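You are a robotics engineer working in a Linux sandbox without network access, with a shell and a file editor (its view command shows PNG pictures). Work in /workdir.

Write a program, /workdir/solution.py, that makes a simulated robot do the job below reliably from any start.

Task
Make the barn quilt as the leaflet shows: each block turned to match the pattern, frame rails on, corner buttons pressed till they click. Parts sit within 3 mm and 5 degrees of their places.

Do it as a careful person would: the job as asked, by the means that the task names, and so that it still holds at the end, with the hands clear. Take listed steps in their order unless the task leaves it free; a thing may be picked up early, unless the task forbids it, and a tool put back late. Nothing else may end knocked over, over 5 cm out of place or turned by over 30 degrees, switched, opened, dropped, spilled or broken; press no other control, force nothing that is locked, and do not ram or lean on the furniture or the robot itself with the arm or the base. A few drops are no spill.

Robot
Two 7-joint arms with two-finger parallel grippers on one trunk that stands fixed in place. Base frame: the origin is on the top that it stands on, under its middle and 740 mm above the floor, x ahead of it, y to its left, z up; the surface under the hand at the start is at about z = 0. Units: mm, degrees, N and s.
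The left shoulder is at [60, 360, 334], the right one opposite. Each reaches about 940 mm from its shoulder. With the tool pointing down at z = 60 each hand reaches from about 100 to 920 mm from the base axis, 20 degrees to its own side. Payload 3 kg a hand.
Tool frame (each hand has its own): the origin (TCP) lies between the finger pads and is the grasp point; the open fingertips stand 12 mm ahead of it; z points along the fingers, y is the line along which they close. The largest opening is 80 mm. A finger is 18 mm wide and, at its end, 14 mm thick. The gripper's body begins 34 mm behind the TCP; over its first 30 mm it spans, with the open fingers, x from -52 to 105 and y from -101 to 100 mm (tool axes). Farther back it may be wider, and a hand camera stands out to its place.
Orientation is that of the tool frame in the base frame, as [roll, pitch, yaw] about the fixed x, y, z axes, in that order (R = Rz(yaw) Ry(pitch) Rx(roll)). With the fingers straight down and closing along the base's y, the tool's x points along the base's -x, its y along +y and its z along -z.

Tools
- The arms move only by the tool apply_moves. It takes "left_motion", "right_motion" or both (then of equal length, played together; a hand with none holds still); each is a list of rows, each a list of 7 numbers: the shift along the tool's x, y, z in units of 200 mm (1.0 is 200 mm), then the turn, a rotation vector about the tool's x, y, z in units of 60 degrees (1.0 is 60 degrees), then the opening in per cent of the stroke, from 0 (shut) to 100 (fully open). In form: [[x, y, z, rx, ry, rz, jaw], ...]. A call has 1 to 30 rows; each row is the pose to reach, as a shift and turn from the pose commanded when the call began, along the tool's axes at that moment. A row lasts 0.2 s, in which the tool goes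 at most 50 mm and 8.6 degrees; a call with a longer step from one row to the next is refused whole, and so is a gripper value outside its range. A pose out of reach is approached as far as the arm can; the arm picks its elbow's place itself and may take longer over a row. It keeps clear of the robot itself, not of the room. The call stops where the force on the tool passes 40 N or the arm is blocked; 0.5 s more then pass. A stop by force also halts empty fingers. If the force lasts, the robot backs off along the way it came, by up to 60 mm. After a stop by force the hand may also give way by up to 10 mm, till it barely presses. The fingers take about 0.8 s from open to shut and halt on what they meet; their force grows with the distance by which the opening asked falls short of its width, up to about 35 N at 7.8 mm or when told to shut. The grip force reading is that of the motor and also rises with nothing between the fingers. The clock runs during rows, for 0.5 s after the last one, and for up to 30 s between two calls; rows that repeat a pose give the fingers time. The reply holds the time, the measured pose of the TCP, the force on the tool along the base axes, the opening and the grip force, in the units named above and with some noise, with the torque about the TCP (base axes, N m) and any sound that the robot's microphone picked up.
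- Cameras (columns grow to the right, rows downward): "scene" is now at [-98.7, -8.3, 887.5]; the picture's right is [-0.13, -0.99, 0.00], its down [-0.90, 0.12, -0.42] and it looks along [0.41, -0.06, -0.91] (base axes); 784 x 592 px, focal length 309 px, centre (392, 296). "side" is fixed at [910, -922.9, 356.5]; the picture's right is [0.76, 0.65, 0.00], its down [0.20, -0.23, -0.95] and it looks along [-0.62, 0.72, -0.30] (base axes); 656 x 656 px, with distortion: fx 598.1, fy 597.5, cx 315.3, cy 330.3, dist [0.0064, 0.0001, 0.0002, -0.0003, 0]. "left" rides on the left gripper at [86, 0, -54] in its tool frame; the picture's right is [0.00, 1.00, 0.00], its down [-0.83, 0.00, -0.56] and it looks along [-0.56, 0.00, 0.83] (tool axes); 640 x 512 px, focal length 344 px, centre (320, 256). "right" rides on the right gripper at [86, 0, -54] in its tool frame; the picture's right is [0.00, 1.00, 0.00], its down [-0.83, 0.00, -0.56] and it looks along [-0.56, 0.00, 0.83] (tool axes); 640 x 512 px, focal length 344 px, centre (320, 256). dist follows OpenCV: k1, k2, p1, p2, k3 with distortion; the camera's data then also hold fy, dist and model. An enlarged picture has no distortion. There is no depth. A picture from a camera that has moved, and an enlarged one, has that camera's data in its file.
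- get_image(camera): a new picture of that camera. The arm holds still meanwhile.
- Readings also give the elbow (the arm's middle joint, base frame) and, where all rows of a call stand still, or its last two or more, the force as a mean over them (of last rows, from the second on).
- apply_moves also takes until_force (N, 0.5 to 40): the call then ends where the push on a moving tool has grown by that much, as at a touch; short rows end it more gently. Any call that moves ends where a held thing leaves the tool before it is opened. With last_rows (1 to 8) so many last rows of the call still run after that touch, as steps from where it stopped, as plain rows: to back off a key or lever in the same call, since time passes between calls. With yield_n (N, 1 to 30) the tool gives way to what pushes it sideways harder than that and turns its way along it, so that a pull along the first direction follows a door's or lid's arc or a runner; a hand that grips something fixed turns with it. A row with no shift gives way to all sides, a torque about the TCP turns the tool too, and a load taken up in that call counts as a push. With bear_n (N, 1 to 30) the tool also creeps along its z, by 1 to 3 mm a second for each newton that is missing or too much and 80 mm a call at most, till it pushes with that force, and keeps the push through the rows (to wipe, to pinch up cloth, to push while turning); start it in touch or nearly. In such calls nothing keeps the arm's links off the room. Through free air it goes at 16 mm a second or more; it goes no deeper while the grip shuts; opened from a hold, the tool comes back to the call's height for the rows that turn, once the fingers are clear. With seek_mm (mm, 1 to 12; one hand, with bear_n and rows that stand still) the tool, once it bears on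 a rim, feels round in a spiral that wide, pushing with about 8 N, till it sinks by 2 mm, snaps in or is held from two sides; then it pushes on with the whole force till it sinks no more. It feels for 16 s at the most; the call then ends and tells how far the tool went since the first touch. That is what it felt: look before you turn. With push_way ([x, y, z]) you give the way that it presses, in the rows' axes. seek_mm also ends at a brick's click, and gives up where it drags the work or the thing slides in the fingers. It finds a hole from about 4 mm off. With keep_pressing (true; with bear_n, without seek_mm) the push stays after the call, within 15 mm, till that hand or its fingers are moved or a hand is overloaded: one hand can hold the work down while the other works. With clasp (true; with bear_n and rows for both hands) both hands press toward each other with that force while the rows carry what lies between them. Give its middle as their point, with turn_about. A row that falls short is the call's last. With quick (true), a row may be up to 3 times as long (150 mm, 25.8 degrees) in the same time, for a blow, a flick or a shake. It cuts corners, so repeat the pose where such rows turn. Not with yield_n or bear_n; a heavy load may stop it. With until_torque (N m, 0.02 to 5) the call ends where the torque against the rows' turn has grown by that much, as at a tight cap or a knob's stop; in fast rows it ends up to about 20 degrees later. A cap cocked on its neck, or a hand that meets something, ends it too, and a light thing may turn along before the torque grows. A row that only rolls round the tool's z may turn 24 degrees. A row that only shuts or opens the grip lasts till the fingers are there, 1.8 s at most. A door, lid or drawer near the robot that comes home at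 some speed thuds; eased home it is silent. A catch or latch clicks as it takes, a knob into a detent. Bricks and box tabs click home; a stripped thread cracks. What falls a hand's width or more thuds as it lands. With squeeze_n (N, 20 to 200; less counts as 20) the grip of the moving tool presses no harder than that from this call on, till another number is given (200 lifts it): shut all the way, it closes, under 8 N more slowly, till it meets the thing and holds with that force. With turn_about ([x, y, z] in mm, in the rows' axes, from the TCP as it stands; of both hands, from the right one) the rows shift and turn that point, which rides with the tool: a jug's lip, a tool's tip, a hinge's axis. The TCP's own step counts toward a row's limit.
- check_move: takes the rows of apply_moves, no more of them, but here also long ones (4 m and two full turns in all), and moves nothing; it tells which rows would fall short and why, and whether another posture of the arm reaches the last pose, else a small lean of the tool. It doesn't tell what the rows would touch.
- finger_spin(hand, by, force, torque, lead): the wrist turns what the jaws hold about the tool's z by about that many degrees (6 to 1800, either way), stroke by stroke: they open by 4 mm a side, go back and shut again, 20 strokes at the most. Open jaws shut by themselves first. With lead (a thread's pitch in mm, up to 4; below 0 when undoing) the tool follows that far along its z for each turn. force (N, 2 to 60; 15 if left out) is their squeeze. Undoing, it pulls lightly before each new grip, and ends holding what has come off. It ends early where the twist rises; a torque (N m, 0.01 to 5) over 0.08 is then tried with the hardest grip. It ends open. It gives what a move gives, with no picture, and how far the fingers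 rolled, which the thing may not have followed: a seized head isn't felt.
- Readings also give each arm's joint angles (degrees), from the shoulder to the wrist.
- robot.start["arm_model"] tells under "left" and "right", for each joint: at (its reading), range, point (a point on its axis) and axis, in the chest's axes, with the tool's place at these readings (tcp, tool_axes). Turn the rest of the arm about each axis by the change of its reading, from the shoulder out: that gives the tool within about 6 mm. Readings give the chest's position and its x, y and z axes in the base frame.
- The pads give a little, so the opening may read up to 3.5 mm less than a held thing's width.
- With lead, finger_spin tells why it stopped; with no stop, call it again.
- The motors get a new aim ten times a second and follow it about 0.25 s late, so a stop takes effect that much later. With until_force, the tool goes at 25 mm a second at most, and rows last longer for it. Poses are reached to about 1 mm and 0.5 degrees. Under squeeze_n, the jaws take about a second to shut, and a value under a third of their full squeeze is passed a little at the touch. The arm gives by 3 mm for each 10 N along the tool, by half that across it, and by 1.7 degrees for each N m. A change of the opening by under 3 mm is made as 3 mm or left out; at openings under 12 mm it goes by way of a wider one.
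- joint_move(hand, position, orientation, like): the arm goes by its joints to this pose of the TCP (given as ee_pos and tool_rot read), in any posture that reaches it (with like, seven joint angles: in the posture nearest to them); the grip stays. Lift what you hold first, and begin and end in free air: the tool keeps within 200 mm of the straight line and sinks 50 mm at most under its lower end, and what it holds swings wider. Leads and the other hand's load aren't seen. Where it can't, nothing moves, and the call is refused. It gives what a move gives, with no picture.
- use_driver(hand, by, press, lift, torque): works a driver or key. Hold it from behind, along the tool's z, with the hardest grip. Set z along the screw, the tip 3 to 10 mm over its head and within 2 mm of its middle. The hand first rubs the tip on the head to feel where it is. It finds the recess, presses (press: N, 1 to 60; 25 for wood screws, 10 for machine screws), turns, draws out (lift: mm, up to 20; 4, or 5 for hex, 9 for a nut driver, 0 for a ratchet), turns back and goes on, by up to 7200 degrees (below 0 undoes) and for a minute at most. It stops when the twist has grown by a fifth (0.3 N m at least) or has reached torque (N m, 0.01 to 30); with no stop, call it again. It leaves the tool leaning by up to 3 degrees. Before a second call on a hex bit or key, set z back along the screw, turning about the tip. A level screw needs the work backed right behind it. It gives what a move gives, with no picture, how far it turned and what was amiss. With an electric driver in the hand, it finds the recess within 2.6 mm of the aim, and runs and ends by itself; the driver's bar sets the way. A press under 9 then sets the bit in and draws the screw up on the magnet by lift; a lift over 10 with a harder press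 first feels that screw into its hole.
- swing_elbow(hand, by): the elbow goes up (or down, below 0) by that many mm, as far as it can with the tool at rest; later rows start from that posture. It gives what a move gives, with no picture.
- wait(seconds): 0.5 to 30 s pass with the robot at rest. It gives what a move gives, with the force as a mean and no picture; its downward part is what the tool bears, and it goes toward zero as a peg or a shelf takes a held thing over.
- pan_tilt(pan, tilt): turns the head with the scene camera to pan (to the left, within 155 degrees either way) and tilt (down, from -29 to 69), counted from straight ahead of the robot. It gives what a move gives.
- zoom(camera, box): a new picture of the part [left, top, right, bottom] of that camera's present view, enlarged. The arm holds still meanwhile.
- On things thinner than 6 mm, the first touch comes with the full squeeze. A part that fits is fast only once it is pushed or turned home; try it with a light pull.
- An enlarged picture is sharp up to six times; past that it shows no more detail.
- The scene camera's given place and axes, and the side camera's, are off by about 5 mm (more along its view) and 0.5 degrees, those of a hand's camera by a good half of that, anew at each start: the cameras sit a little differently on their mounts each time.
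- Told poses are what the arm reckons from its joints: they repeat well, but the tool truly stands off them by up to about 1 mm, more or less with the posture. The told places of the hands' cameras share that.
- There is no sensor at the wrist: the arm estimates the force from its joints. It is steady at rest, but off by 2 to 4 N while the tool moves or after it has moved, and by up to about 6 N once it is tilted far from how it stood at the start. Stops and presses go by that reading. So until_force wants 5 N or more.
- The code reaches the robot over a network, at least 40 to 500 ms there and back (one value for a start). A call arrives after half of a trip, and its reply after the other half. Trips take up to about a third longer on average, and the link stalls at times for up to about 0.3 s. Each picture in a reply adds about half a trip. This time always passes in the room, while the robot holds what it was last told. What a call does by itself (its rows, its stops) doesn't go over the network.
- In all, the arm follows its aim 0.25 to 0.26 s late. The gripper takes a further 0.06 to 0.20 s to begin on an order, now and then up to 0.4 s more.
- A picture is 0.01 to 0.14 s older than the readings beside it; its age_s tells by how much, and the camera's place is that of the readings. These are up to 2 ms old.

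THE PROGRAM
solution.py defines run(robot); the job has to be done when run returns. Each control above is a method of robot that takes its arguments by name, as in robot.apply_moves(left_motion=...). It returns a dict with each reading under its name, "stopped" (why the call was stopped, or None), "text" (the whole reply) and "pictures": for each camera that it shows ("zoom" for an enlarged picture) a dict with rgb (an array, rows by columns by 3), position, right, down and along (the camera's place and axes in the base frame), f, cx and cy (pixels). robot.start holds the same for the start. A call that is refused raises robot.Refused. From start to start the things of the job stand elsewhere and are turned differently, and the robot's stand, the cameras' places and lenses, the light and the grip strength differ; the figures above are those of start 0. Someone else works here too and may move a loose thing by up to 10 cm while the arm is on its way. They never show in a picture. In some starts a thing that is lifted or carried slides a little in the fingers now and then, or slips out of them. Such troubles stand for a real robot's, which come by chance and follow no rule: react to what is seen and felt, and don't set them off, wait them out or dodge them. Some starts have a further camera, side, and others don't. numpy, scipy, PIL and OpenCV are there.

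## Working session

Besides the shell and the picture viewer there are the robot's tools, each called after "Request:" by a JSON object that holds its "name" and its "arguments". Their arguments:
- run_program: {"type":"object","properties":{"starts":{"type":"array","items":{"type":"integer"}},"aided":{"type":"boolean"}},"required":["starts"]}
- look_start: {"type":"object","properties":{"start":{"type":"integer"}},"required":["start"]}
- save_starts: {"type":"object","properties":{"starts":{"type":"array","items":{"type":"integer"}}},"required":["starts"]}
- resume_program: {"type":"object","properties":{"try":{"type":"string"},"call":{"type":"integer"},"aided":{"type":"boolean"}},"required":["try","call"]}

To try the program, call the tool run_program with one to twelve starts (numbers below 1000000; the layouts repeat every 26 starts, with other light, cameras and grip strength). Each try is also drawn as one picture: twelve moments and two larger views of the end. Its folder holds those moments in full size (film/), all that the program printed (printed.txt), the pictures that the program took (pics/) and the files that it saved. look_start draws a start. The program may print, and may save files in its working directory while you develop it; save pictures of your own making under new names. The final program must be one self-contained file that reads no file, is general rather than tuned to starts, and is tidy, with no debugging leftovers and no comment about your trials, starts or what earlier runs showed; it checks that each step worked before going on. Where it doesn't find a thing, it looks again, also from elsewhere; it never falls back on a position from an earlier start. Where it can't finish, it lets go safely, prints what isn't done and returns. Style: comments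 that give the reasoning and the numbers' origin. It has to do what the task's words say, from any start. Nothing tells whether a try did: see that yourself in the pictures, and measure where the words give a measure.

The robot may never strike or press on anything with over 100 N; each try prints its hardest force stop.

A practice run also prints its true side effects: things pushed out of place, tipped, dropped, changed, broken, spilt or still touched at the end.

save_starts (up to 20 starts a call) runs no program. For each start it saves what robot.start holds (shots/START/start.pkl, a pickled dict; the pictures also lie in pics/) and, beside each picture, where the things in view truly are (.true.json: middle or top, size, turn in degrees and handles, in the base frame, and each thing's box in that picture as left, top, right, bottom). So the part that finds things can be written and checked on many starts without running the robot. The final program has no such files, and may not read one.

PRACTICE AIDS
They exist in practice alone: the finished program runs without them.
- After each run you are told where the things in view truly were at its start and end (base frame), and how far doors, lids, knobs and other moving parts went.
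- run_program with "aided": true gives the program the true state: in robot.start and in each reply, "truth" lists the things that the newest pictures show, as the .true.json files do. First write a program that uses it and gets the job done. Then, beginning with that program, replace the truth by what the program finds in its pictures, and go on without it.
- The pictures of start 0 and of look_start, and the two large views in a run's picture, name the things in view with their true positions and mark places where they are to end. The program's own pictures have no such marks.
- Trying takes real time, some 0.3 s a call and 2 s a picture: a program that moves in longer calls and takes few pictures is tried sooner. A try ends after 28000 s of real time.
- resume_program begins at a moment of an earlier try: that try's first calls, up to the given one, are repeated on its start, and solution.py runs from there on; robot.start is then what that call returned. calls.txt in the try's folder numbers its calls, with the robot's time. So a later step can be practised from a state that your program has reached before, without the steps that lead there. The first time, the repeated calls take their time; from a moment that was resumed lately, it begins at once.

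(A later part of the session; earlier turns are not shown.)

```bash
cd /workdir; cat > /tmp/t8.py <<'EOF'
exec(open('/workdir/dev/real.py').read())
np.set_printoptions(precision=0,linewidth=220,suppress=True)
rows=[]
for d in sorted(glob.glob('/workdir/runs/01[023]_*')):
    L=pickle.load(open(d+'/calls.pkl','rb'));prev=L[0][2]
    for k,(n,kw,r) in enumerate(L):
        if n=='joint_move':
            h=kw['hand'];q=np.array(kw['like'])*SIGNS[h]+ZEROS[h];F=link_frames(h,q);B=ball_centres(F);low=B[:,2]-BALL_RADIUS
            rows.append((d[-9:],k,isinstance(r,str),q,[int(low[BALL_LINK==l].min()) for l in (5,6,7,8)],[int(F[l,2,3]) for l in (5,7,8)],int(lean_of(F[8]@FINGERS_DOWN)),h,postures(prev)[h]))
        if isinstance(r,dict) and 'left_joint angles' in r and n!='check_move': prev=r
seen=set()
for r in sorted(rows,key=lambda r:r[5][0])[:400]:
    key=tuple(np.int32(r[3]/7))+(r[2],)
    if key not in seen and len(seen)<50: seen.add(key);print(r[0],r[1],'REF' if r[2] else 'ok ',np.int32(r[3]).tolist(),*r[4:7])
print('other refusals')
for r in rows:
    if r[2] and r[0]!='2_start27' and r[3][1]>-50: print(r[0],r[1],r[7][0],np.int32(r[3]).tolist(),*r[4:7],'from',np.int32(r[8]).tolist())
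EOF
python /tmp/t8.py
```

```text
13_start5 48 ok  [-154, 47, 68, -159, -66, 176, -161] [209, 193, 189, 138] [244, 295, 136] 40
13_start8 96 ok  [143, 33, -75, -171, 73, 172, -101] [199, 214, 178, 126] [260, 294, 107] 24
2_start29 155 ok  [22, 36, 55, -139, 36, 176, 98] [239, 198, 142, 85] [263, 252, 81] 34
13_start8 83 ok  [-36, 8, 28, -164, 0, 192, -146] [224, 218, 180, 129] [267, 298, 105] 21
13_start5 70 ok  [-12, 2, -5, -171, -23, 193, 52] [220, 224, 181, 111] [272, 300, 105] 19
10_start4 750 ok  [58, 20, -61, -157, -140, 210, 10] [233, 225, 167, 106] [274, 289, 87] 11
2_start27 166 ok  [-16, 16, 80, -170, -26, 118, 79] [238, 159, 114, 68] [276, 211, 76] 49
2_start27 169 ok  [-23, 22, 82, -170, -30, 119, 83] [242, 166, 118, 70] [277, 219, 74] 45
10_start9 155 ok  [17, 41, -31, -106, -63, 177, 22] [178, 215, 164, 88] [278, 269, 113] 41
2_start29 156 ok  [14, 60, 71, -130, 44, 193, 111] [261, 198, 156, 109] [278, 250, 122] 52
2_start33 170 ok  [21, 48, 57, -119, 46, 166, 108] [263, 198, 156, 109] [280, 250, 122] 52
13_start5 90 ok  [7, 32, -78, -163, 57, 172, -112] [219, 234, 199, 148] [280, 316, 129] 25
2_start27 168 REF [-30, 30, 84, -170, -36, 119, 88] [249, 178, 127, 77] [281, 231, 76] 41
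2_start34 935 ok  [-128, -14, 120, -159, -154, 207, 15] [240, 233, 175, 115] [282, 298, 95] 11
10_start9 258 ok  [-86, 36, 31, -114, -42, 138, -184] [226, 221, 154, 92] [284, 277, 73] 8
13_start5 76 ok  [77, 14, -51, -155, 70, 161, -20] [247, 227, 160, 101] [286, 283, 79] 10
2_start26 178 REF [-35, 43, 83, -165, -52, 122, 102] [255, 208, 147, 95] [287, 263, 77] 26
10_start4 609 ok  [78, 43, -23, -98, -19, 155, -64] [202, 244, 189, 137] [288, 302, 123] 30
10_start9 254 REF [-82, 36, 29, -111, -25, 144, -184] [243, 237, 169, 113] [288, 292, 86] 3
2_start26 179 ok  [-30, 36, 82, -163, -49, 128, 101] [253, 210, 147, 94] [289, 265, 73] 22
10_start2 420 ok  [-16, 3, -6, -163, 65, 173, -47] [252, 233, 167, 106] [290, 289, 87] 12
10_start2 481 ok  [-6, 4, 1, -160, 95, 178, 121] [256, 231, 165, 115] [292, 286, 87] 15
10_start4 777 ok  [75, 7, -31, -158, -78, 182, 0] [222, 239, 174, 109] [292, 295, 96] 16
10_start2 381 ok  [-8, 3, 3, -162, 99, 177, 116] [257, 231, 165, 115] [293, 286, 87] 15
2_start26 177 REF [-44, 58, 85, -170, -57, 110, 105] [265, 217, 158, 106] [293, 272, 92] 29
2_start27 222 REF [-46, 40, 85, -165, -52, 131, -71] [258, 223, 159, 89] [293, 278, 83] 19
2_start29 176 ok  [46, 33, 29, -115, 27, 163, 147] [266, 240, 189, 137] [293, 302, 123] 30
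2_start34 252 ok  [63, 0, 39, -167, -107, 181, 147] [229, 233, 167, 106] [293, 289, 86] 12
10_start4 911 ok  [-20, 17, -45, -146, 15, 150, -96] [237, 229, 162, 110] [294, 285, 81] 9
2_start26 176 ok  [-25, 30, 81, -161, -49, 133, 101] [255, 217, 152, 95] [294, 272, 75] 17
2_start27 200 REF [-47, 47, 88, -171, -54, 121, -77] [263, 219, 158, 81] [295, 274, 88] 25
2_start27 203 REF [-45, 43, 87, -168, -51, 119, -33] [263, 213, 153, 81] [296, 267, 85] 27
13_start5 38 ok  [-35, 8, 14, -152, 22, 114, 56] [256, 178, 134, 86] [296, 230, 97] 49
13_start8 91 ok  [44, 8, -36, -155, 27, 121, 47] [252, 186, 134, 83] [296, 239, 82] 40
2_start27 167 REF [-45, 45, 89, -170, -47, 120, 99] [268, 217, 158, 106] [297, 272, 92] 29
10_start9 255 ok  [-94, 43, 45, -110, -36, 141, -174] [256, 249, 186, 124] [298, 309, 104] 8
10_start9 261 ok  [-77, 33, 26, -114, -50, 126, -164] [228, 215, 154, 78] [298, 270, 83] 25
10_start9 282 ok  [-19, 43, -48, -111, 45, 130, -68] [251, 238, 170, 116] [298, 294, 87] 2
2_start27 201 ok  [-44, 40, 86, -165, -48, 117, 9] [264, 209, 150, 73] [298, 264, 84] 29
2_start27 220 ok  [-44, 31, 82, -160, -49, 142, -65] [259, 237, 170, 111] [298, 292, 89] 10
2_start27 225 REF [-43, 42, 87, -166, -52, 129, -75] [264, 228, 164, 93] [298, 283, 89] 20
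2_start27 235 REF [-67, 44, 88, -167, -53, 121, -77] [264, 219, 157, 82] [298, 274, 85] 24
2_start34 503 ok  [28, 25, 53, -141, 39, 178, 140] [272, 245, 189, 137] [298, 302, 123] 29
2_start27 233 REF [-54, 45, 88, -167, -53, 123, -77] [265, 224, 161, 88] [299, 279, 88] 22
13_start5 50 ok  [-128, 14, 64, -155, -80, 156, 159] [231, 233, 168, 102] [299, 289, 90] 16
2_start26 187 ok  [52, -1, 16, -166, 16, 124, 50] [257, 188, 138, 87] [300, 242, 88] 42
2_start43 176 ok  [68, 30, 4, -114, 3, 159, -152] [257, 251, 201, 151] [300, 322, 122] 15
13_start5 102 ok  [-80, 4, 52, -161, -30, 115, 37] [245, 182, 137, 89] [300, 235, 98] 48
10_start4 946 ok  [7, 39, -60, -130, 41, 118, -29] [241, 217, 154, 89] [301, 272, 80] 21
2_start27 226 ok  [-41, 39, 87, -164, -51, 133, -75] [266, 234, 169, 102] [301, 290, 92] 17
other refusals
10_start4 902 l [-64, 1, -3, -149, -6, 160, -207] [297, 302, 241, 190] [350, 364, 160] 10 from [55, -4, -59, -141, -10, 145, -163]
10_start4 908 l [-20, -34, -32, -144, -42, 126, -185] [475, 507, 451, 393] [552, 568, 379] 23 from [24, -71, -62, -140, -78, 92, -163]
10_start4 912 l [-64, 1, -3, -149, -6, 160, -207] [297, 302, 241, 190] [350, 364, 160] 10 from [-20, 17, -45, -146, 14, 150, -95]
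10_start4 914 l [-64, 1, -3, -149, -6, 160, -207] [297, 302, 241, 190] [350, 364, 160] 10 from [-41, 9, -24, -148, 5, 155, -152]
10_start4 915 l [-53, 5, -14, -148, 0, 158, -179] [279, 279, 212, 158] [329, 335, 129] 4 from [-41, 9, -24, -148, 5, 155, -152]
10_start4 916 l [-57, 8, -16, -148, -1, 155, -191] [264, 259, 191, 136] [316, 315, 108] 2 from [-41, 9, -24, -148, 5, 155, -152]
10_start4 918 l [-57, 8, -16, -148, -1, 155, -191] [264, 259, 191, 136] [316, 315, 108] 2 from [-81, 8, 9, -148, -9, 155, -163]
10_start4 920 l [-57, 8, -16, -148, -1, 155, -191] [264, 259, 191, 136] [316, 315, 108] 2 from [-117, 11, 41, -147, -24, 153, -163]
10_start4 921 l [-87, 4, 2, -149, -11, 160, -174] [281, 289, 222, 169] [336, 345, 140] 7 from [-117, 11, 41, -147, -24, 153, -163]
10_start4 923 l [-87, 4, 2, -149, -11, 160, -174] [281, 289, 222, 169] [336, 345, 140] 7 from [-119, 9, 38, -148, -24, 155, -164]
10_start4 925 l [-87, 4, 2, -149, -11, 160, -174] [281, 289, 222, 169] [336, 345, 140] 7 from [-126, 8, 41, -148, -25, 156, -164]
10_start4 926 l [-64, 1, -3, -149, -6, 160, -207] [297, 302, 241, 190] [350, 364, 160] 10 from [-126, 8, 41, -148, -25, 156, -164]
10_start4 930 l [-64, 1, -3, -149, -6, 160, -207] [297, 302, 241, 190] [350, 364, 160] 10 from [-107, 17, 55, -146, -50, 153, -163]
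10_start4 933 l [-64, 1, -3, -149, -6, 160, -207] [297, 302, 241, 190] [350, 364, 160] 10 from [-99, 2, 38, -147, -29, 162, -161]
10_start4 937 l [-64, 1, -3, -149, -6, 160, -207] [297, 302, 241, 190] [350, 364, 160] 10 from [-53, 16, -3, -125, -10, 116, 4]
10_start4 939 l [-64, 1, -3, -149, -6, 160, -207] [297, 302, 241, 190] [350, 364, 160] 10 from [-60, 9, -1, -137, -8, 138, -101]
10_start4 941 l [-64, 1, -3, -149, -6, 160, -207] [297, 302, 241, 190] [350, 364, 160] 10 from [-65, 5, 0, -143, -8, 150, -153]
10_start4 942 l [-72, -2, 1, -143, 1, 151, -192] [359, 358, 299, 241] [407, 422, 218] 10 from [-65, 5, 0, -143, -8, 150, -153]
10_start9 245 l [-60, 24, -2, -114, -3, 148, -204] [297, 303, 242, 191] [350, 364, 161] 10 from [-36, -11, -3, -105, -2, 99, -154]
10_start9 248 l [-89, 35, 34, -112, -26, 134, -184] [270, 254, 186, 133] [315, 310, 104] 3 from [-118, 45, 72, -109, -49, 120, -163]
10_start9 249 l [-103, 40, 53, -110, -38, 127, -174] [305, 291, 223, 170] [348, 347, 140] 3 from [-118, 45, 72, -109, -49, 120, -163]
10_start9 251 l [-103, 40, 53, -110, -38, 127, -174] [305, 291, 223, 170] [348, 347, 140] 3 from [-116, 52, 71, -109, -54, 118, -163]
10_start9 253 l [-60, 24, -2, -114, -3, 148, -204] [297, 303, 242, 191] [350, 364, 161] 10 from [-105, 49, 61, -108, -47, 139, -163]
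10_start9 254 l [-82, 36, 29, -111, -25, 144, -184] [243, 237, 169, 113] [288, 292, 86] 3 from [-105, 49, 61, -108, -47, 139, -163]
10_start9 256 l [-82, 36, 29, -111, -25, 144, -184] [243, 237, 169, 113] [288, 292, 86] 3 from [-105, 55, 60, -108, -55, 132, -163]
10_start9 260 l [-60, 24, -2, -114, -3, 148, -204] [297, 303, 242, 191] [350, 364, 161] 10 from [-94, 42, 54, -114, -98, 104, -124]
10_start9 262 l [-60, 24, -2, -114, -3, 148, -204] [297, 303, 242, 191] [350, 364, 161] 10 from [-79, 33, 28, -114, -52, 125, -163]
10_start9 265 l [-60, 24, -2, -114, -3, 148, -204] [297, 303, 242, 191] [350, 364, 161] 10 from [-113, 40, 51, -113, -33, 125, -163]
10_start9 268 l [-60, 24, -2, -114, -3, 148, -204] [297, 303, 242, 191] [350, 364, 161] 10 from [-113, 38, 61, -111, -49, 110, -163]
10_start9 269 l [-86, 31, 29, -113, -26, 129, -184] [276, 257, 190, 129] [327, 313, 109] 9 from [-113, 38, 61, -111, -49, 110, -163]
10_start9 273 l [-60, 24, -2, -114, -3, 148, -204] [297, 303, 242, 191] [350, 364, 161] 10 from [-54, 36, -14, -97, -13, 87, -22]
10_start9 275 l [-60, 24, -2, -114, -3, 148, -204] [297, 303, 242, 191] [350, 364, 161] 10 from [-57, 30, -8, -105, -8, 118, -113]
10_start9 277 l [-60, 24, -2, -114, -3, 148, -204] [297, 303, 242, 191] [350, 364, 161] 10 from [-59, 27, -5, -110, -6, 133, -159]
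2_start26 177 r [-44, 58, 85, -170, -57, 110, 105] [265, 217, 158, 106] [293, 272, 92] 29 from [-25, 29, 81, -161, -47, 135, 100]
2_start26 178 r [-35, 43, 83, -165, -52, 122, 102] [255, 208, 147, 95] [287, 263, 77] 26 from [-25, 29, 81, -161, -47, 135, 100]
2_start26 180 r [-35, 43, 83, -165, -52, 122, 102] [255, 208, 147, 95] [287, 263, 77] 26 from [-30, 34, 82, -163, -48, 130, 100]
2_start26 182 r [-44, 58, 85, -170, -57, 110, 105] [265, 217, 158, 106] [293, 272, 92] 29 from [-49, 42, 106, -164, -40, 115, 98]
2_start26 184 r [-44, 58, 85, -170, -57, 110, 105] [265, 217, 158, 106] [293, 272, 92] 29 from [-47, 49, 96, -167, -48, 114, 101]
2_start26 185 r [-46, 53, 91, -169, -52, 112, 103] [280, 232, 172, 120] [310, 287, 104] 27 from [-47, 49, 96, -167, -48, 114, 101]
13_start1 96 r [-87, -19, 15, -160, 31, 144, -87] [372, 353, 288, 225] [408, 409, 208] 14 from [-109, -30, -16, -118, 20, 94, 60]
13_start5 79 r [0, -28, -76, -167, -63, 139, -161] [273, 259, 192, 137] [326, 315, 110] 8 from [36, -6, -45, -158, 21, 153, 121]
```

```bash
cd /workdir; cp -r src dev/src_v2; cat > /tmp/e1.py <<'EOF'
exec(open('/workdir/dev/sub.py').read())
sub('c_arm.py','''# The edges of the gripper's body, of the box on its back and of the camera that face the table.
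''','''# The edges of the gripper's body, of the box on its back and of the camera that face the table.
# Box and camera come down to the parts in a tilt, so their points leave no room for a corner.
''')
sub('c_arm.py','''                       lattice([-53], (-18, 0, 18), (-44, -62, -80)),
                       lattice((80, 106), (-16, 0, 16), (-42, -62))]''','''                       lattice([-53], np.linspace(-18, 18, 7), (-44, -49, -55, -62, -70, -80)),
                       lattice([106], np.linspace(-16, 16, 5), (-42, -48, -55, -62)),
                       lattice((80, 92, 100), np.linspace(-16, 16, 5), [-42])]''')
sub('f_plan.py','''        gaps += [pose_distance(tool, T)[..., None] - 20 for T in self.refused]
''','''        # The robot won't take a posture with the elbow both folded shut and swung far to the side.
        swing = np.abs(np.sin(np.radians(q[..., 1:3])).prod(-1, keepdims=True))
        gaps.append(np.maximum(300 * (0.42 - swing), 5 * (q[..., 3:4] + 155)))
        gaps += [pose_distance(tool, T)[..., None] - 20 for T in self.refused]
''')
sub('f_plan.py','''        """The gaps of postures for a move by the joints with an empty hand."""
        lowest = apply(tool_at(self.hand, q), EMPTY_HAND)[..., 2].min(-1, keepdims=True)
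        return np.concatenate([self.gaps(q, EMPTY_FINGERS), lowest - FREE_AIR], -1)
''','''        """The gaps of postures for a move by the joints with an empty hand.  With the wrist near
        or behind the first axis, the robot may choose another posture than the one asked for."""
        frames = link_frames(self.hand, q)
        lowest = apply(frames[..., 8, :, :], EMPTY_HAND)[..., 2].min(-1)
        more = [lowest - FREE_AIR, self.polar(frames[..., 5, :, :])[0] - 150, 5 * (q[..., 1] + 50)]
        return np.concatenate([self.gaps(q, EMPTY_FINGERS), np.stack(more, -1)], -1)
''')
sub('f_plan.py','RANDOM.uniform((-70, -165), (25, -25), (450, 2))','RANDOM.uniform((-45, -165), (25, -45), (450, 2))')
sub('i_job.py','''# Folded postures to wait in; the first joint is chosen for the table at hand.
FOLDS = np.array([(0, -55, 0, -150, 0, 95, 20), (0, -10, 0, -125, 0, 115, 0)], float)''','''# Postures to wait in, a raised and a low one; the first joint is chosen for the table at hand.
FOLDS = np.array([(0, -18, 0, -75, 0, 57, 0), (0, -10, 0, -125, 0, 115, 0)], float)''')
sub('i_job.py','abs(q[0] - rig.posture(hand)[0]) / 4000','abs(q[0] - rig.posture(hand)[0]) / 3000')
# calibration
sub('d_vision.py','''def calibrate(camera, views, board):
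    """Fit the camera's mount and the level board's pose to views of it from several sides."""
    loose = doubt([8, 8, 5], [1, 1, 4])
    starts = [Fit([view], board.T, board.pieces(view), loose, (14, 8, 4, 2)) for view in views]
    edges = [Edges(view, fit.T, board.pieces(view), 1.2) for view, fit in zip(views, starts) if fit.share > 0.5]
    if len(edges) < 2:
        return False
    prior = np.zeros((12, 12))
    prior[:6, :6] = doubt([50, 50, 0.002], [0.002, 0.002, 20])
    prior[6:, 6:] = doubt([0.4, 0.4, 0.6], [0.04] * 3)      # a tenth of the told doubt: see below
    first = board.T = flat(*starts[0].T[:2, 3], yaw_of(starts[0].T))
    # The arm's own error of up to 1 mm is common to all points of a view, so the pictures
    # are worth some ten times less than their points suggest; the prior is tightened instead.
    for scale''','''def calibrate(camera, views, board, area):
    """Fit the camera's mount and the level board's pose to views of it from several sides.  The
    board is within an area; if it was moved between the views, the later ones count."""
    loose, starts = doubt([8, 8, 5], [1, 1, 4]), []
    for view in views:
        rough = find_board(view, board, area)
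        fit = Fit([view], rough.T if rough else board.T, board.pieces(view), loose, (14, 8, 4, 2))
        if fit.share > 0.5:
            starts = [(other, T) for other, T in starts if gap(T, fit.T) < 15] + [(view, fit.T)]
    if len(starts) < 2:
        return False
    edges = [Edges(view, T, board.pieces(view), 1.2) for view, T in starts]
    # The arm's own error is common to all points of a view, so the pictures tell far less than
    # their many points suggest.  To match that, the mount gets a seventh of its told doubt.
    prior = np.zeros((12, 12))
    prior[:6, :6] = doubt([50, 50, 0.002], [0.002, 0.002, 20])
    prior[6:, 6:] = doubt([0.4, 0.4, 0.6], [0.04] * 3)
    first = board.T = levelled(starts[0][1])
    for scale''')
sub('i_job.py','if views and not calibrate(camera, views, board):','if views and not calibrate(camera, views, board, self.map.area_near(board.T[:3, 3], 130)):')
sub('i_job.py','''        # The head camera's error of up to 10 mm is much the same all over the table.
        error = self.map.board.T[:3, 3] - from_head[:3, 3]
        if np.linalg.norm(error) < 18:
            rig.cameras["scene"].mount[:3, 3] += error @ views[0].told[:3, :3]
            self.map.survey(views)
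''','''        # The head camera's error, mostly under 15 mm, is much the same all over the table.
        from_hand = board.T
        if gap(from_hand, from_head) > 15:      # or else the board was moved meanwhile
            views = self.head_views()
            self.map.survey(views)
            from_head, board.T = board.T, from_hand
        if gap(from_hand, from_head) < 45:
            error = from_hand[:3, 3] - from_head[:3, 3]
            rig.cameras["scene"].mount[:3, 3] += error @ views[0].told[:3, :3]
            room.table, room.leaflet = shift(*error) @ room.table, shift(*error) @ room.leaflet
        self.map.survey(views)
''')
sub('i_job.py','''        x, y = self.map.room.table[:2, 3]
''','''        room, board = self.map.room, self.map.board
        x, y = room.table[:2, 3]
''')
sub('i_job.py','''        from_head = self.map.board.T
''','''        from_head = board.T
''')
# rests
sub('b_kit.py','''turn it by a quarter at the most; let go within 30 degrees of a face, it falls onto that."""
        if not self.toppled():
            return [(np.eye(4), 0)]
        upside_down = lean_of(self.T) > 135
        attitudes = [(turn(1, -short - 90 * upside_down) @ turn(2, -side), short / 6) for short in (0, 15, 28)
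                     for side in ((0, 180) if upside_down else (self.upper_side(),))]
''','''turn it by a quarter at the most; let go 12 degrees past its balance, it falls the rest."""
        if not self.toppled():
            return [(np.eye(4), 0)]
        upside_down = lean_of(self.T) > 135
        to_edge = self.kind.half[1] if upside_down else self.kind.height / 2
        spare = 90 - 12 - np.degrees(np.arctan2(to_edge, self.stance()[1][2]))
        attitudes = [(turn(1, -short - 90 * upside_down) @ turn(2, -side), short / 6) for short in (0, spare / 2, spare)
                     for side in ((90, -90) if upside_down else (self.upper_side(),))]
''')
# in-hand prior about the pads
sub('i_job.py','''        axes = np.kron(np.eye(2), turn(2, heading(plan.grasp))[:3, :3])
        fit, slid = (Fit([view], guess, kind.pieces, axes @ prior @ axes.T, spans) for prior, spans in (''','''        at_pads = np.eye(6)      # takes a step of the part to the step that the pads feel
        at_pads[:3, 3:] = np.cross(np.eye(3), plan.grasp[:3, 3]).T
        at_pads = np.kron(np.eye(2), turn(2, -heading(plan.grasp))[:3, :3]) @ at_pads
        fit, slid = (Fit([view], guess, kind.pieces, at_pads.T @ prior @ at_pads, spans) for prior, spans in (''')
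EOF
python /tmp/e1.py; cat dev/sub.py; cat dev/t_held.py | head -50; grep -n "calibrate" dev/*.py | grep -v _all | cut -c1-140
```

```text
def sub(f,a,b):
    f='/workdir/src/'+f;s=open(f).read();assert s.count(a)==1,(f,s.count(a),a);open(f,'w').write(s.replace(a,b))
exec(open('/workdir/dev/real.py').read())
np.set_printoptions(legacy='1.25',precision=1)
def cases(R,h='right'):
    G=R.grips(h)
    for g in G:
        tool=R.tool(g,h);w=R.reading(g)[h+'_width']
        if 24.5<w<27: continue
        ts=[t for i in R.pics(0,g)[::-1][:4] for t in R.truth(i) if t['name'] in NAME and t['foot_top_z'][0]<3 and np.hypot(*(np.array(t['centre'][:2])-tool[:2,3]))<(60 if 'rail' in t['name'] else 20)]
        if not ts: continue
        t=ts[0];k=NAME[t['name']]
        I=[]
        for i in R.pics(g):
            if abs(R.reading(i)[h+'_width']-w)>1.5 or R.L[i][1]['camera']!=h: break
            I.append(i)
        if not I: continue
        hd=heading(tool);T=flat(*t['centre'][:2],hd+(wrap(t['yaw']-hd,180)*0 if k is not RAIL else 0))
        L=inverse(flat(*tool[:2,3],hd))@T;L[1,3]=0
        if k is not RAIL: L[0,3]=L[0,3]
        T=flat(*tool[:2,3],hd)@L
        if k.patch is not None:
            v=R.view(I[0]);U=R.tool(I[0],h)@inverse(tool)@T
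            T=T@max(QUARTERS,key=lambda Q:np.nan_to_num((v.labels_at(apply(U@Q,k.top))==k.top_colours).mean()))
        yield g,k,inverse(T)@tool,I
class FR:
    pass
def run_held(R,i,k,grasp,h='right'):
    H=Handler.__new__(Handler);rig=FR();v=R.view(i);rig.look=lambda hand:v;rig.tool=lambda hand:R.tool(i,h);rig.width=lambda hand:R.reading(i)[h+'_width'];H.rig=rig
    H.holding=Plan(h,Part(k,np.eye(4)),2*k.half[1],grasp,0,0,0,0);H.map=FR();H.map.hide_fixtures=lambda v:0;H.map.track_board=lambda v:None
    v.hide=lambda p:0
    out=io.StringIO()
    with contextlib.redirect_stdout(out): H.measure_held()
    del v.hide
    return H.holding.grasp,out.getvalue().strip(),v
import io,contextlib
if __name__=='__main__':
  for name in sys.argv[1:]:
    R=Run(name);R.calib();E={k:[] for k in STEPS}
    for g,k,grasp,I in cases(R):
        for i in I:
            new,txt,v=run_held(R,i,k,grasp);U=R.tool(i)@inverse(new);c=apply(U,np.array([[0,0,k.height/2]]))[0]
            t=[t for t in R.truth(i) if NAME.get(t['name']) is k and np.linalg.norm(c-t['centre'])<15]
            e=(c-t[0]['centre']) if t else None
            if t: E[k].append([*(e@turn(2,heading(R.tool(i)))[:3,:3]),lean_of(U)-t[0]['tilt']])
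            moved=step_of(new@inverse(grasp))*[1,1,1,57,57,57]
            if os.environ.get('V') or e is None or np.abs(e).max()>1.5 or abs(lean_of(U)-t[0]['tilt'])>2: print(name,g,i,k.name[:6],txt[:70],'moved',moved,'err',e,round(lean_of(U),1),t and t[0]['tilt'])
            grasp=new
    for k in STEPS:
        if E[k]: print('  ',k.name,len(E[k]),np.mean(E[k],0),np.std(E[k],0))
dev/real.py:31:        I=[i for i in s.pics() if s.L[i][1]['camera']==h][:3];b=Board(s.board_truth(I[0]));calibrate(s.cams[h],[s.view(i) for
dev/t_det.py:37:      cam=Camera();b=Board(flat(345,-240,-33));ok=calibrate(cam,[hv(n,cam)[0] for n in names],b)
dev/t_det.py:39:  cam=Camera();b=Board(flat(345,-240,-33));calibrate(cam,[hv(n,cam)[0] for n in ['board0','board1','board2','board3','board4
```

```bash
cd /workdir; cat > /tmp/e2.py <<'EOF'
exec(open('/workdir/dev/sub.py').read())
sub('i_job.py','''        for force in (15, 25, 36) if kind.round else (9, 20):
''','''        for force in (15, 25, 36) if kind.round else (9, 20, 20, 20):      # a cocked part goes down in jerks
''')
sub('i_job.py','''                T = find_stray([self.map.news(view, kind) for view in views], kind, self.map.area_near(point, 150), self.map.ground())
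                print("stray", kind.name, T is not None and (T[:3, 3], lean_of(T), yaw_of(T)))
''','''                T = self.map.seat_taken(views, kind)
                if T is None:
                    T = find_stray([self.map.news(view, kind) for view in views], kind, self.map.area_near(point, 150), self.map.ground())
                print("stray", kind.name, T is not None and (T[:3, 3], lean_of(T), yaw_of(T)))
''')
sub('h_map.py','''    def news(self, view, kind):''','''    def seat_taken(self, views, kind):
        """The pose of an open place that shows its part's colours from all sides; or None."""
        for place in self.board.open_places(kind):
            T = self.board.T @ place.on_board
            shares = np.array([colour_share(view, kind, T, kind.top_colours) for view in views])
            if (shares > 0.85).sum() > 1 and not (shares < 0.85).any() and not place.pressed_again:
                return None if any(Part(kind, T).meets(stray) for stray in self.strays()) else T
        return None

    def news(self, view, kind):''')
sub('i_job.py','''        self.in_doubt = None     # the part that has left the map and is not yet known to be down
''','''        self.in_doubt = None     # the part that has left the map and is not yet known to be down
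        self.blocked = None      # a place that would not take its part
''')
sub('i_job.py','''            rig.move(hand, [above])
        raise Setback(f"the {self.holding''','''            rig.move(hand, [above])
        self.blocked = self.holding.place
        raise Setback(f"the {self.holding''')
sub('i_job.py','''                self.search(part.kind)
        if self.map.stale:''','''                self.search(part.kind)
        if self.blocked:      # a part that was lost may lie in it
            point, self.blocked = (self.map.board.T @ self.blocked.on_board)[:3, 3], None
            for kind in filter(self.map.lacks, STEPS):
                self.find_near(kind, point)
        if self.map.stale:''')
sub('i_job.py','''            self.map.stale = True
            raise Setback(f"no {kind.name} can be reached")''','''            self.map.stale = True
            for refused in self.rig.refused.values():      # what was in the way may be gone by now
                refused.clear()
            raise Setback(f"no {kind.name} can be reached")''')
EOF
python /tmp/e2.py; sed -i 's/calibrate(s.cams\[h\],\[s.view(i) for i in I\],b)/calibrate(s.cams[h],[s.view(i) for i in I],b,(circle(130,0)+b.T[:3,3])[:,:2])/' dev/real.py
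cat > /tmp/t9.py <<'EOF'
exec(open('/workdir/dev/real.py').read())
np.set_printoptions(precision=2,legacy='1.25')
for name in ['012_start28','012_start29','012_start26','012_start33']:
    R=Run(name);I=[i for i in R.pics() if R.L[i][1]['camera']=='right'][:3];Tt=R.board_truth(I[0])
    for off in [(0,0,0),(17,5,3),(-30,25,-6),(60,-50,10)]:
        cam=Camera();R.cams['right']=cam;b=Board(shift(*off[:2])@Tt@turn(2,off[2]));t0=time.time()
        ok=calibrate(cam,[R.view(i) for i in I],b,(circle(130,0)+b.T[:3,3])[:,:2]);print(name,off,ok,b.T[:2,3]-Tt[:2,3],round(yaw_of(b.T)-yaw_of(Tt),1),step_of(cam.mount)*[1,1,1,57,57,57],round(time.time()-t0,1))
EOF
python /tmp/t9.py; python dev/t_held.py 012_start29 2>&1 | cut -c1-200
```

```text
012_start28 (0, 0, 0) True [0.9  0.17] -0.0 [-0.96  0.94  2.92  0.01 -0.06 -0.02] 0.4
012_start28 (17, 5, 3) True [0.9  0.17] -0.0 [-0.96  0.93  2.93  0.01 -0.06 -0.02] 0.4
012_start28 (-30, 25, -6) True [0.9  0.17] -0.0 [-0.96  0.93  2.93  0.01 -0.06 -0.02] 0.4
012_start28 (60, -50, 10) True [0.9  0.17] -0.0 [-0.96  0.93  2.93  0.01 -0.06 -0.02] 0.4
012_start29 (0, 0, 0) True [-0.28 -0.29] -0.0 [-0.39  1.73 -1.2  -0.12  0.06  0.01] 0.4
012_start29 (17, 5, 3) True [-0.28 -0.29] -0.0 [-0.4   1.73 -1.2  -0.12  0.06  0.01] 0.4
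012_start29 (-30, 25, -6) True [-0.28 -0.29] -0.0 [-0.41  1.72 -1.18 -0.11  0.06  0.02] 0.4
012_start29 (60, -50, 10) True [-0.28 -0.29] -0.0 [-0.4   1.72 -1.2  -0.12  0.06  0.01] 0.4
012_start26 (0, 0, 0) True [-0.12  0.35] -0.3 [ 3.94 -1.7   3.61 -0.    0.15  0.01] 0.5
012_start26 (17, 5, 3) True [-0.12  0.35] -0.3 [ 3.94 -1.7   3.61 -0.    0.15  0.01] 0.5
012_start26 (-30, 25, -6) True [-0.12  0.35] -0.3 [ 3.94 -1.7   3.61 -0.    0.15  0.01] 0.5
012_start26 (60, -50, 10) True [-0.12  0.35] -0.3 [ 3.94 -1.7   3.61 -0.    0.15  0.01] 0.5
012_start33 (0, 0, 0) True [-0.06  0.42] -0.3 [-0.6  -2.46 -4.99  0.15  0.02  0.02] 0.5
012_start33 (17, 5, 3) True [-0.06  0.42] -0.3 [-0.6  -2.46 -4.99  0.15  0.02  0.02] 0.5
012_start33 (-30, 25, -6) True [-0.06  0.42] -0.3 [-0.59 -2.46 -4.98  0.15  0.02  0.02] 0.5
012_start33 (60, -50, 10) True [-0.06  0.42] -0.3 [-0.59 -2.46 -4.98  0.15  0.02  0.02] 0.4
012_start29 422 426 frame  held counts 8 80 77 [  3.2   0.3  -9.3   0.1 -11.8   0.5] moved [-1.2 -0.4 10.3 -0.  11.9 -0.1] err [-0.5 -1.1 -2.7] 12.1 13
012_start29 422 429 frame  held counts 76 81 93 [ 0.7  0.  -0.  -0.   1.1  0.1] moved [ 0.  -0.2 -0.1  0.  -0.  -0.2] err [-0.2 -1.2 -2. ] 0.3 0
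012_start29 496 518 frame  held counts 74 75 108 [ 0.   0.   0.3  0.  -0.7 -0. ] moved [ 2.1 -0.1 -0.2 -0.   0.2 -0.1] err [-0.9 -2.8 -0.9] 0.9 1
012_start29 496 521 frame  held counts 77 77 110 [ 0.   0.   0.3  0.  -0.5 -0. ] moved [ 0.9 -0.   0.   0.   0.2  0. ] err [-0.9 -4.5 -1. ] 0.7 1
012_start29 545 567 frame  held counts 77 91 110 [-3.   0.1 -0.2 -0.1 -1.1 -0.1] moved [ 2.6 -0.1  1.3  0.   1.6 -0. ] err [-0.5 -2.8 -0.2] 1.4 0
012_start29 545 570 frame  held counts 87 85 100 [-0.  -0.   0.1 -0.   0.   0. ] moved [ 1.8 -0.3 -0.4  0.   0.2 -0.1] err [-1.2 -4.1  0.2] 0.3 1
012_start29 545 573 frame  held counts 79 79 102 [ 0.   0.  -0.1 -0.  -0.1 -0. ] moved [ 1.   0.4 -0.3  0.   0.2 -0. ] err [-0.3 -5.4  0.5] 0.2 1
012_start29 597 622 frame  held counts 57 70 100 [-0.4 -0.1  0.8 -0.  -0.1  0.1] moved [ 2.6 -0.5 -1.9  0.   0.2  0.2] err [-0.6 -2.1  0.4] 0.9 0
012_start29 597 625 frame  held counts 78 77 109 [ 0.   0.   0.2  0.  -0.6 -0. ] moved [ 2.  -0.3  1.2  0.   0.4  0.1] err [-1.  -4.5 -0.6] 0.2 1
012_start29 597 628 frame  held counts 74 74 109 [ 0.   0.   0.2  0.  -0.4 -0. ] moved [ 1.7  0.4  0.2  0.   0.2 -0.1] err [-0.6 -6.1 -0.9] 0.3 0
012_start29 698 705 frame  held counts 65 77 111 [-1.6  0.   0.   0.   0.  -0. ] moved [ 2.3 -0.1 -0.  -0.  -0.   0. ] err [ 0.  -1.7  0.6] 0.2 0
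012_start29 698 716 frame  held counts 64 78 110 [-1.3 -0.   0.  -0.   0.1  0. ] moved [ 2.1 -0.2  0.  -0.  -0.2  0. ] err [-0.1 -1.9  0.3] 0.3 0
012_start29 698 719 frame  held counts 68 79 110 [-0.9  0.  -0.   0.  -0.  -0. ] moved [1.6 0.6 0.2 0.  0.  0. ] err [-0.1 -3.1 -0.1] 0.3 0
012_start29 698 722 frame  held counts 60 78 110 [-1.4  0.   0.   0.  -0.   0. ] moved [ 2.8 -0.5 -0.1 -0.   0.   0. ] err [-0.8 -5.9  0.3] 0.3 0
012_start29 698 725 frame  held counts 76 76 111 [ 0.   0.   0.   0.  -0.1 -0. ] moved [ 0.9  0.1 -0.2 -0.  -0.  -0. ] err [-1.1 -7.   0.3] 0.5 0
012_start29 698 732 frame  held counts 80 77 101 [ 0.   0.  -0.  -0.  -0.3  0. ] moved [-1.9 -0.1 -1.   0.   0.5  0.2] err [-1.1 -5.4  1.3] 0.4 0
012_start29 698 735 frame  held counts 78 81 101 [ 0.  -0.  -0.  -0.  -0.2 -0. ] moved [ 1.5 -0.  -0.4  0.   0.3 -0. ] err [-0.8 -6.6  1. ] 0.3 1
012_start29 698 738 frame  held counts 77 77 101 [-0.  -0.  -0.1 -0.  -0.1 -0. ] moved [ 0.2  0.1  0.   0.   0.2 -0. ] err [-0.4 -7.1  1.1] 0.1 1
012_start29 762 784 frame  held counts 74 93 109 [-1.1  0.   0.2  0.  -0.2  0. ] moved [ 2.3 -0.4 -0.7 -0.   0.4  0. ] err [-0.9 -2.2  0.7] 0.5 1
012_start29 762 787 frame  held counts 84 86 110 [-0.   0.  -0.   0.  -0.1  0. ] moved [ 1.8  0.1 -0.1  0.   0.3 -0. ] err [-0.7 -3.9  0.8] 0.3 0
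012_start29 762 790 frame  held counts 71 76 111 [ 0.   0.  -0.1  0.  -0.2  0. ] moved [ 1.8  0.1 -0.1  0.   0.3  0. ] err [-0.3 -5.4  0.9] 0.6 0
012_start29 762 793 frame  held counts 81 82 101 [-0.   0.  -0.   0.  -0.1 -0. ] moved [ 1.1 -0.1 -0.5  0.   0.2 -0.1] err [-1.1 -6.7  1.1] 0.3 1
012_start29 817 824 frame  held counts 73 89 107 [-1.5  0.   0.3  0.  -0.3  0. ] moved [ 2.2  0.5 -0.8 -0.1  0.5 -0. ] err [-0.5 -2.5  0.7] 0.4 0
012_start29 817 827 frame  held counts 82 87 110 [ 0.   0.   0.1 -0.  -0.2  0. ] moved [ 1.8 -0.2  0.2 -0.   0.2 -0. ] err [-1.  -3.7  0.6] 0.6 0
012_start29 817 830 frame  held counts 71 80 111 [ 0.   0.   0.2  0.  -0.3  0. ] moved [ 2.1  0.  -0.1 -0.1  0.2 -0.1] err [-0.5 -6.3  0.6] 0.1 1
012_start29 817 835 frame  held counts 77 78 112 [-0.  -0.  -0.3  0.   0.3 -0. ] moved [ 0.5 -0.1  0.6  0.  -0.1  0.1] err [-0.9 -6.2  0.3] 0.7 1
012_start29 817 842 frame  held counts 61 83 114 [ 3.5 -0.1 -0.3 -0.1  0.6 -0.1] moved [-3.5 -0.1 -0.9  0.1 -0.9  0.4] err [-0.6 -2.8  1.3] 1.1 0
012_start29 817 845 frame  held counts 61 81 109 [-1.7  0.  -0.   0.  -0.3  0. ] moved [ 2.5  0.1  1.2 -0.   0.6 -0.1] err [-0.7 -5.4  0.2] 0.3 1
012_start29 817 848 frame  held counts 77 76 110 [-0.  -0.   0.1 -0.  -0.1 -0. ] moved [ 1.1  0.1 -0.3 -0.  -0.  -0. ] err [-0.8 -7.1  0.6] 0.3 1
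012_start29 817 851 frame  held counts 75 75 109 [-0.  0.  0.  0. -0. -0.] moved [ 0.9 -0.3 -0.1  0.  -0.  -0. ] err [-0.7 -7.4  0.5] 0.3 0
012_start29 875 887 frame  held counts 79 95 111 [-1.6  0.   0.3 -0.  -0.3  0. ] moved [ 2.2  0.3 -0.7  0.   0.4 -0. ] err [-0.2 -2.   0.6] 0.5 1
012_start29 875 890 frame  held counts 92 91 110 [-0.  -0.  -0.  -0.  -0.1 -0. ] moved [ 2.  -0.2 -0.1  0.   0.3 -0. ] err [-0.9 -4.3  0.7] 0.5 0
012_start29 875 893 frame  held counts 82 84 110 [-0.  -0.  -0.  -0.  -0.1  0. ] moved [ 1.6  0.2 -0.3  0.   0.3 -0. ] err [-0.4 -5.6  0.8] 0.3 1
012_start29 875 896 frame  held counts 85 85 113 [-0.  -0.  -0.  -0.  -0.1  0. ] moved [ 1.3 -0.2 -0.2  0.   0.3 -0.1] err [-0.3 -7.1  1. ] 0.6 1
012_start29 875 903 frame  held counts 56 77 112 [ 3.  -0.  -0.1 -0.1  0.5 -0. ] moved [-2.9 -0.1 -0.4  0.1 -0.8  0.3] err [-0.3 -3.7  0.7] 1.3 0
012_start29 875 906 frame  held counts 80 80 110 [ 0.   0.  -0.   0.  -0.3 -0. ] moved [ 1.2  0.   1.2  0.   0.3 -0.1] err [-1.  -5.6  0.3] 0.2 1
   yellow block 2 [0.5 0.4 0.1 0.4] [0.1 0.2 0.1 0. ]
   blue striped block 9 [0.5 0.4 0.2 0.1] [0.4 0.2 0.4 0.4]
   red triangle block 8 [0.5 0.4 0.1 0.3] [0.2 0.3 0.4 0.1]
   frame rail 78 [-1.9  0.5  0.2  0.1] [2.7 0.3 0.7 0.5]
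```

```bash
cd /workdir; cat > /tmp/t10.py <<'EOF'
exec(open('/workdir/dev/t_held.py').read().split("if __name__")[0])
R=Run('012_start29');R.calib();ims=[]
for g,k,grasp,I in cases(R):
    if k is not RAIL or g>500: continue
    print(g,I,grasp[:3,3],lean_of(grasp@FINGERS_DOWN))
    for i in I:
        new,txt,v=run_held(R,i,k,grasp);U=R.tool(i)@inverse(new);grasp=new
        if i in (426,429,518,521): 
            im=edges_pic(v,U,k.pieces,2.5);cv2.putText(im,str(i),(5,25),0,.8,(0,255,255),2);ims.append(im)
sheet(ims,2,'/tmp/o.png',1.2)
EOF
python /tmp/t10.py
```

```text
371 [374, 377] [32.7 -0.  23.6] 29.99999999999998
396 [400, 403] [16.7 -0.  23.4] 30.201349418769666
422 [426, 429] [33.  -0.  23.5] 29.90060703791041
477 [480] [32.1  0.  23.7] 41.7008815019494
496 [500, 503, 508, 515, 518, 521, 530] [-0.   0.  20.8] 0.3162276215222343
```

View /tmp/o.png

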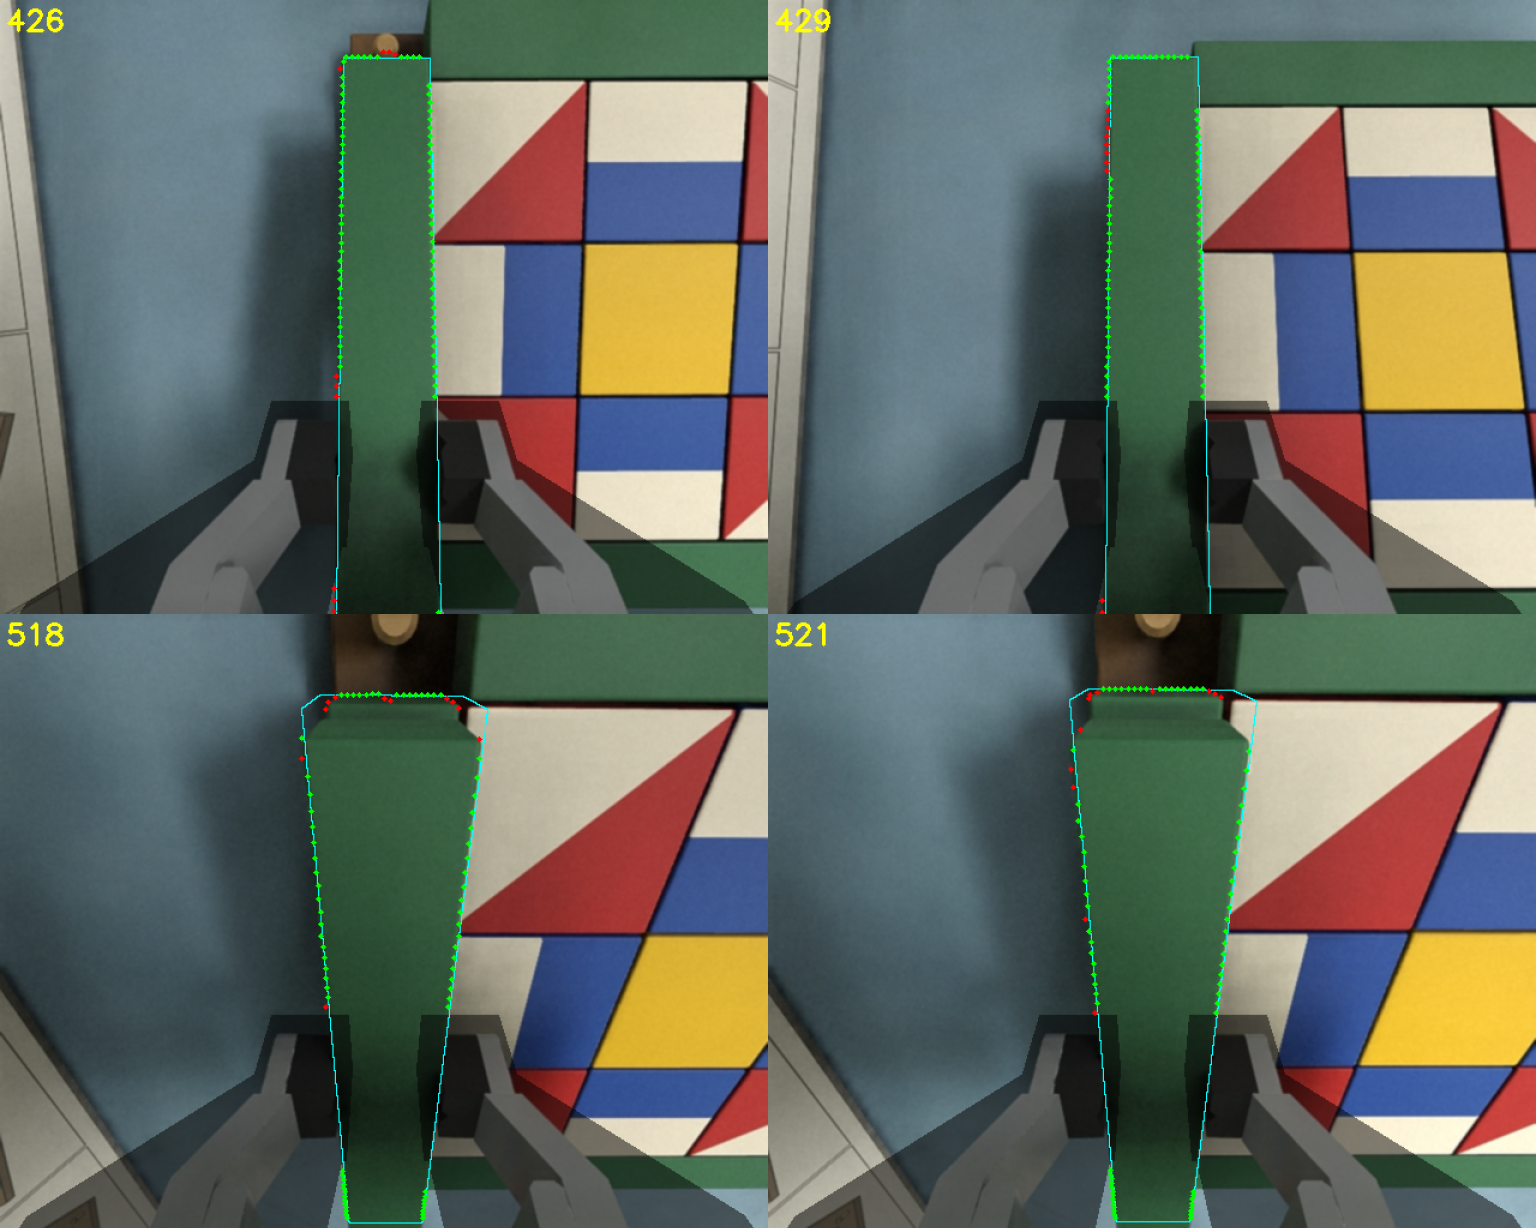

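```bash
cd /workdir; bash dev/par.sh 1 8 0 5 3 2; cat dev/t_s.py
```

```text
8 OK t=634 cpu=41 e=0.5   SLIDE, Rb, Rc 
0 OK t=688 cpu=59 e=0.5   SLIDE, Rb, Rb, Rr, Rr 
5 OK t=683 cpu=45 e=0.5 (-5.7, 399, {'loadroom': (-5,)}, ['travel', 'swing', 'joint_move', 'call', 'joint_move'], [84, -2, -2, -163, 74, 150, 84], [-50, -18, 0, -75, 0, 57, 0])  Rf, Rf, Rc, SLIDE, Rb 
3 OK t=762 cpu=44 e=0.9   SLIDE, Rb, #8 board is not where it was, Rr, #9 board is not where it was, Rr, #10 board is not where it was, Rr, #11 board is not where it was, Rr, Rf 
2 OK t=574 cpu=30 e=0.4   SLIDE 
1 FAIL4 t=335 cpu=239 e=0.3   #5 there is no way for right arm, Rb, #7 no blue striped block can be reach, Lb, #9 no blue striped block can be reach, Rb, #11 no blue striped block can be reach, #24 not done: 1 x blue striped block,  
exec(open('/workdir/dev/sim.py').read().split("if __name__")[0])
np.set_printoptions(suppress=True,precision=1,linewidth=200)
ims=[]
for x in sys.argv[1:]:
    i,n=x.split(':');job,a=snap(i,n)
    try: _step(job,*a)
    except Setback as e:
        print(i,n,e);p=job.holding
        if p: print(step_of(p.grasp)*[1,1,1,57,57,57],tool_at(p.hand,job.rig.posture(p.hand))[:3,3],np.int32(job.rig.posture(p.hand)))
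    ims.append(job.rig.robot.last)
cv2.imwrite('/tmp/o.png',np.hstack([cv2.resize(m,(480,384)) for m in ims if m is not None])[:,:,::-1])
```

```bash
cd /workdir; grep -v -E "miss|held counts|press|share|down" dev/sim/1.txt | head -40 | cut -c1-150; cat > /tmp/t11.py <<'EOF'
exec(open('/workdir/dev/sim.py').read().split("if __name__")[0])
np.set_printoptions(suppress=True,precision=0,linewidth=200)
for n in (5,7,11):
    job,a=snap(1,n);print(n,[(p.kind.name[:3],*np.int32(p.T[:2,3]).tolist(),int(yaw_of(p.T))) for p in job.map.parts if p.kind in (STRIPED,TRIANGLE)],'board',job.map.board.T[:2,3],{h:len(r) for h,r in job.rig.refused.items()})
job,a=snap(1,11)
for part in job.map.loose(STRIPED)+[p for p in job.map.loose(TRIANGLE) if p.T[0,3]<120]:
    print(part.kind.name,part.T[:2,3])
    G=list(part_grasps(part,True));P=part.T@np.array([g for g,c in G]);ground=job.map.ground([part])
    room=ground.headroom(P,hand_points(56))>0.5;print(' room',room.sum(),len(P))
    for h in SHOULDERS:
        m=job.motion(h);tags=[(int(heading(T)),int(lean_of(T@FINGERS_DOWN)),np.int32(T[:3,3]).tolist()) for T in P[room]]
        best(m,P[room],finger_points(69)[::2],tags,3)
        print(' picks',h,len(picks(m,ground,part.T,49,G)))
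EOF
python /tmp/t11.py
```

```text
STEP 1
56 s: a yellow block is in place
STEP 2
85 s: a blue striped block is in place
STEP 3
114 s: a blue striped block is in place
STEP 4
146 s: a blue striped block is in place
STEP 5
146 s: there is no way for the right arm
STEP 6
186 s: the right hand has set a blue striped block aside
STEP 7
188 s: no blue striped block can be reached
STEP 8
252 s: the left hand has set a blue striped block aside
STEP 9
254 s: no blue striped block can be reached
STEP 10
288 s: the right hand has set a blue striped block aside
STEP 11
290 s: no blue striped block can be reached
STEP 12
299 s: no blue striped block can be reached
STEP 13
302 s: no blue striped block can be reached
STEP 14
305 s: no blue striped block can be reached
STEP 15
308 s: no blue striped block can be reached
STEP 16
311 s: no blue striped block can be reached
STEP 17
313 s: no blue striped block can be reached
STEP 18
316 s: no blue striped block can be reached
STEP 19
319 s: no blue striped block can be reached
STEP 20
322 s: no blue striped block can be reached
5 [('blu', 30, -187, -133), ('red', 211, -132, 123), ('red', 259, -48, 28), ('red', 79, -96, -152), ('red', 168, 97, 141)] board [ 367. -204.] {'left': 0, 'right': 0}
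7 [('red', 211, -132, 123), ('red', 259, -48, 28), ('red', 79, -96, -152), ('red', 168, 97, 141), ('blu', -218, -83, -133)] board [ 367. -204.] {'left': 0, 'right': 1}
11 [('red', 212, -131, 122), ('red', 260, -49, 27), ('red', 79, -95, -153), ('red', 168, 97, 140), ('blu', -228, -73, -83)] board [ 367. -204.] {'left': 0, 'right': 0}
blue striped block [-228.  -73.]
 room 280 280
    left (6, 14, [-245, -75, 26]) 80 57 [-161   36   32 -127  -75  150 -116] {}
    left (-173, 14, [-245, -75, 26]) 45 57 [-161   38   32 -120  -16  142    9] {}
    left (6, 14, [-245, -75, 22]) 80 56 [-161   37   32 -126  -76  150 -115] {}
 picks left 246
    right (6, 0, [-245, -75, 25]) -80 63 [ 160   22  -16 -148   33  168  151] {}
    right (6, 0, [-238, -74, 25]) -80 63 [ 160   22  -16 -149   35  168  149] {}
    right (6, 0, [-228, -73, 25]) -80 63 [ 160   22  -17 -150   37  169  146] {}
 picks right 262
red triangle block [ 80. -96.]
 room 280 280
    left (116, 25, [84, -105, 27]) -80 41 [ -23   58  -59 -120   46  115   83] {}
    left (116, 25, [84, -105, 23]) -80 41 [ -23   59  -59 -120   47  115   83] {}
    left (116, 25, [87, -111, 23]) -80 37 [ -23   59  -59 -119   47  115   83] {}
 picks left 51
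    right (116, 25, [84, -105, 27]) -45 40 [ 101   10  -15 -167  141  154 -126] {}
    right (116, 25, [87, -111, 27]) -45 37 [  97    9  -12 -167  141  154 -127] {}
    right (116, 25, [84, -105, 23]) -45 36 [ 106   11  -19 -166  141  153 -125] {}
 picks right 49
```

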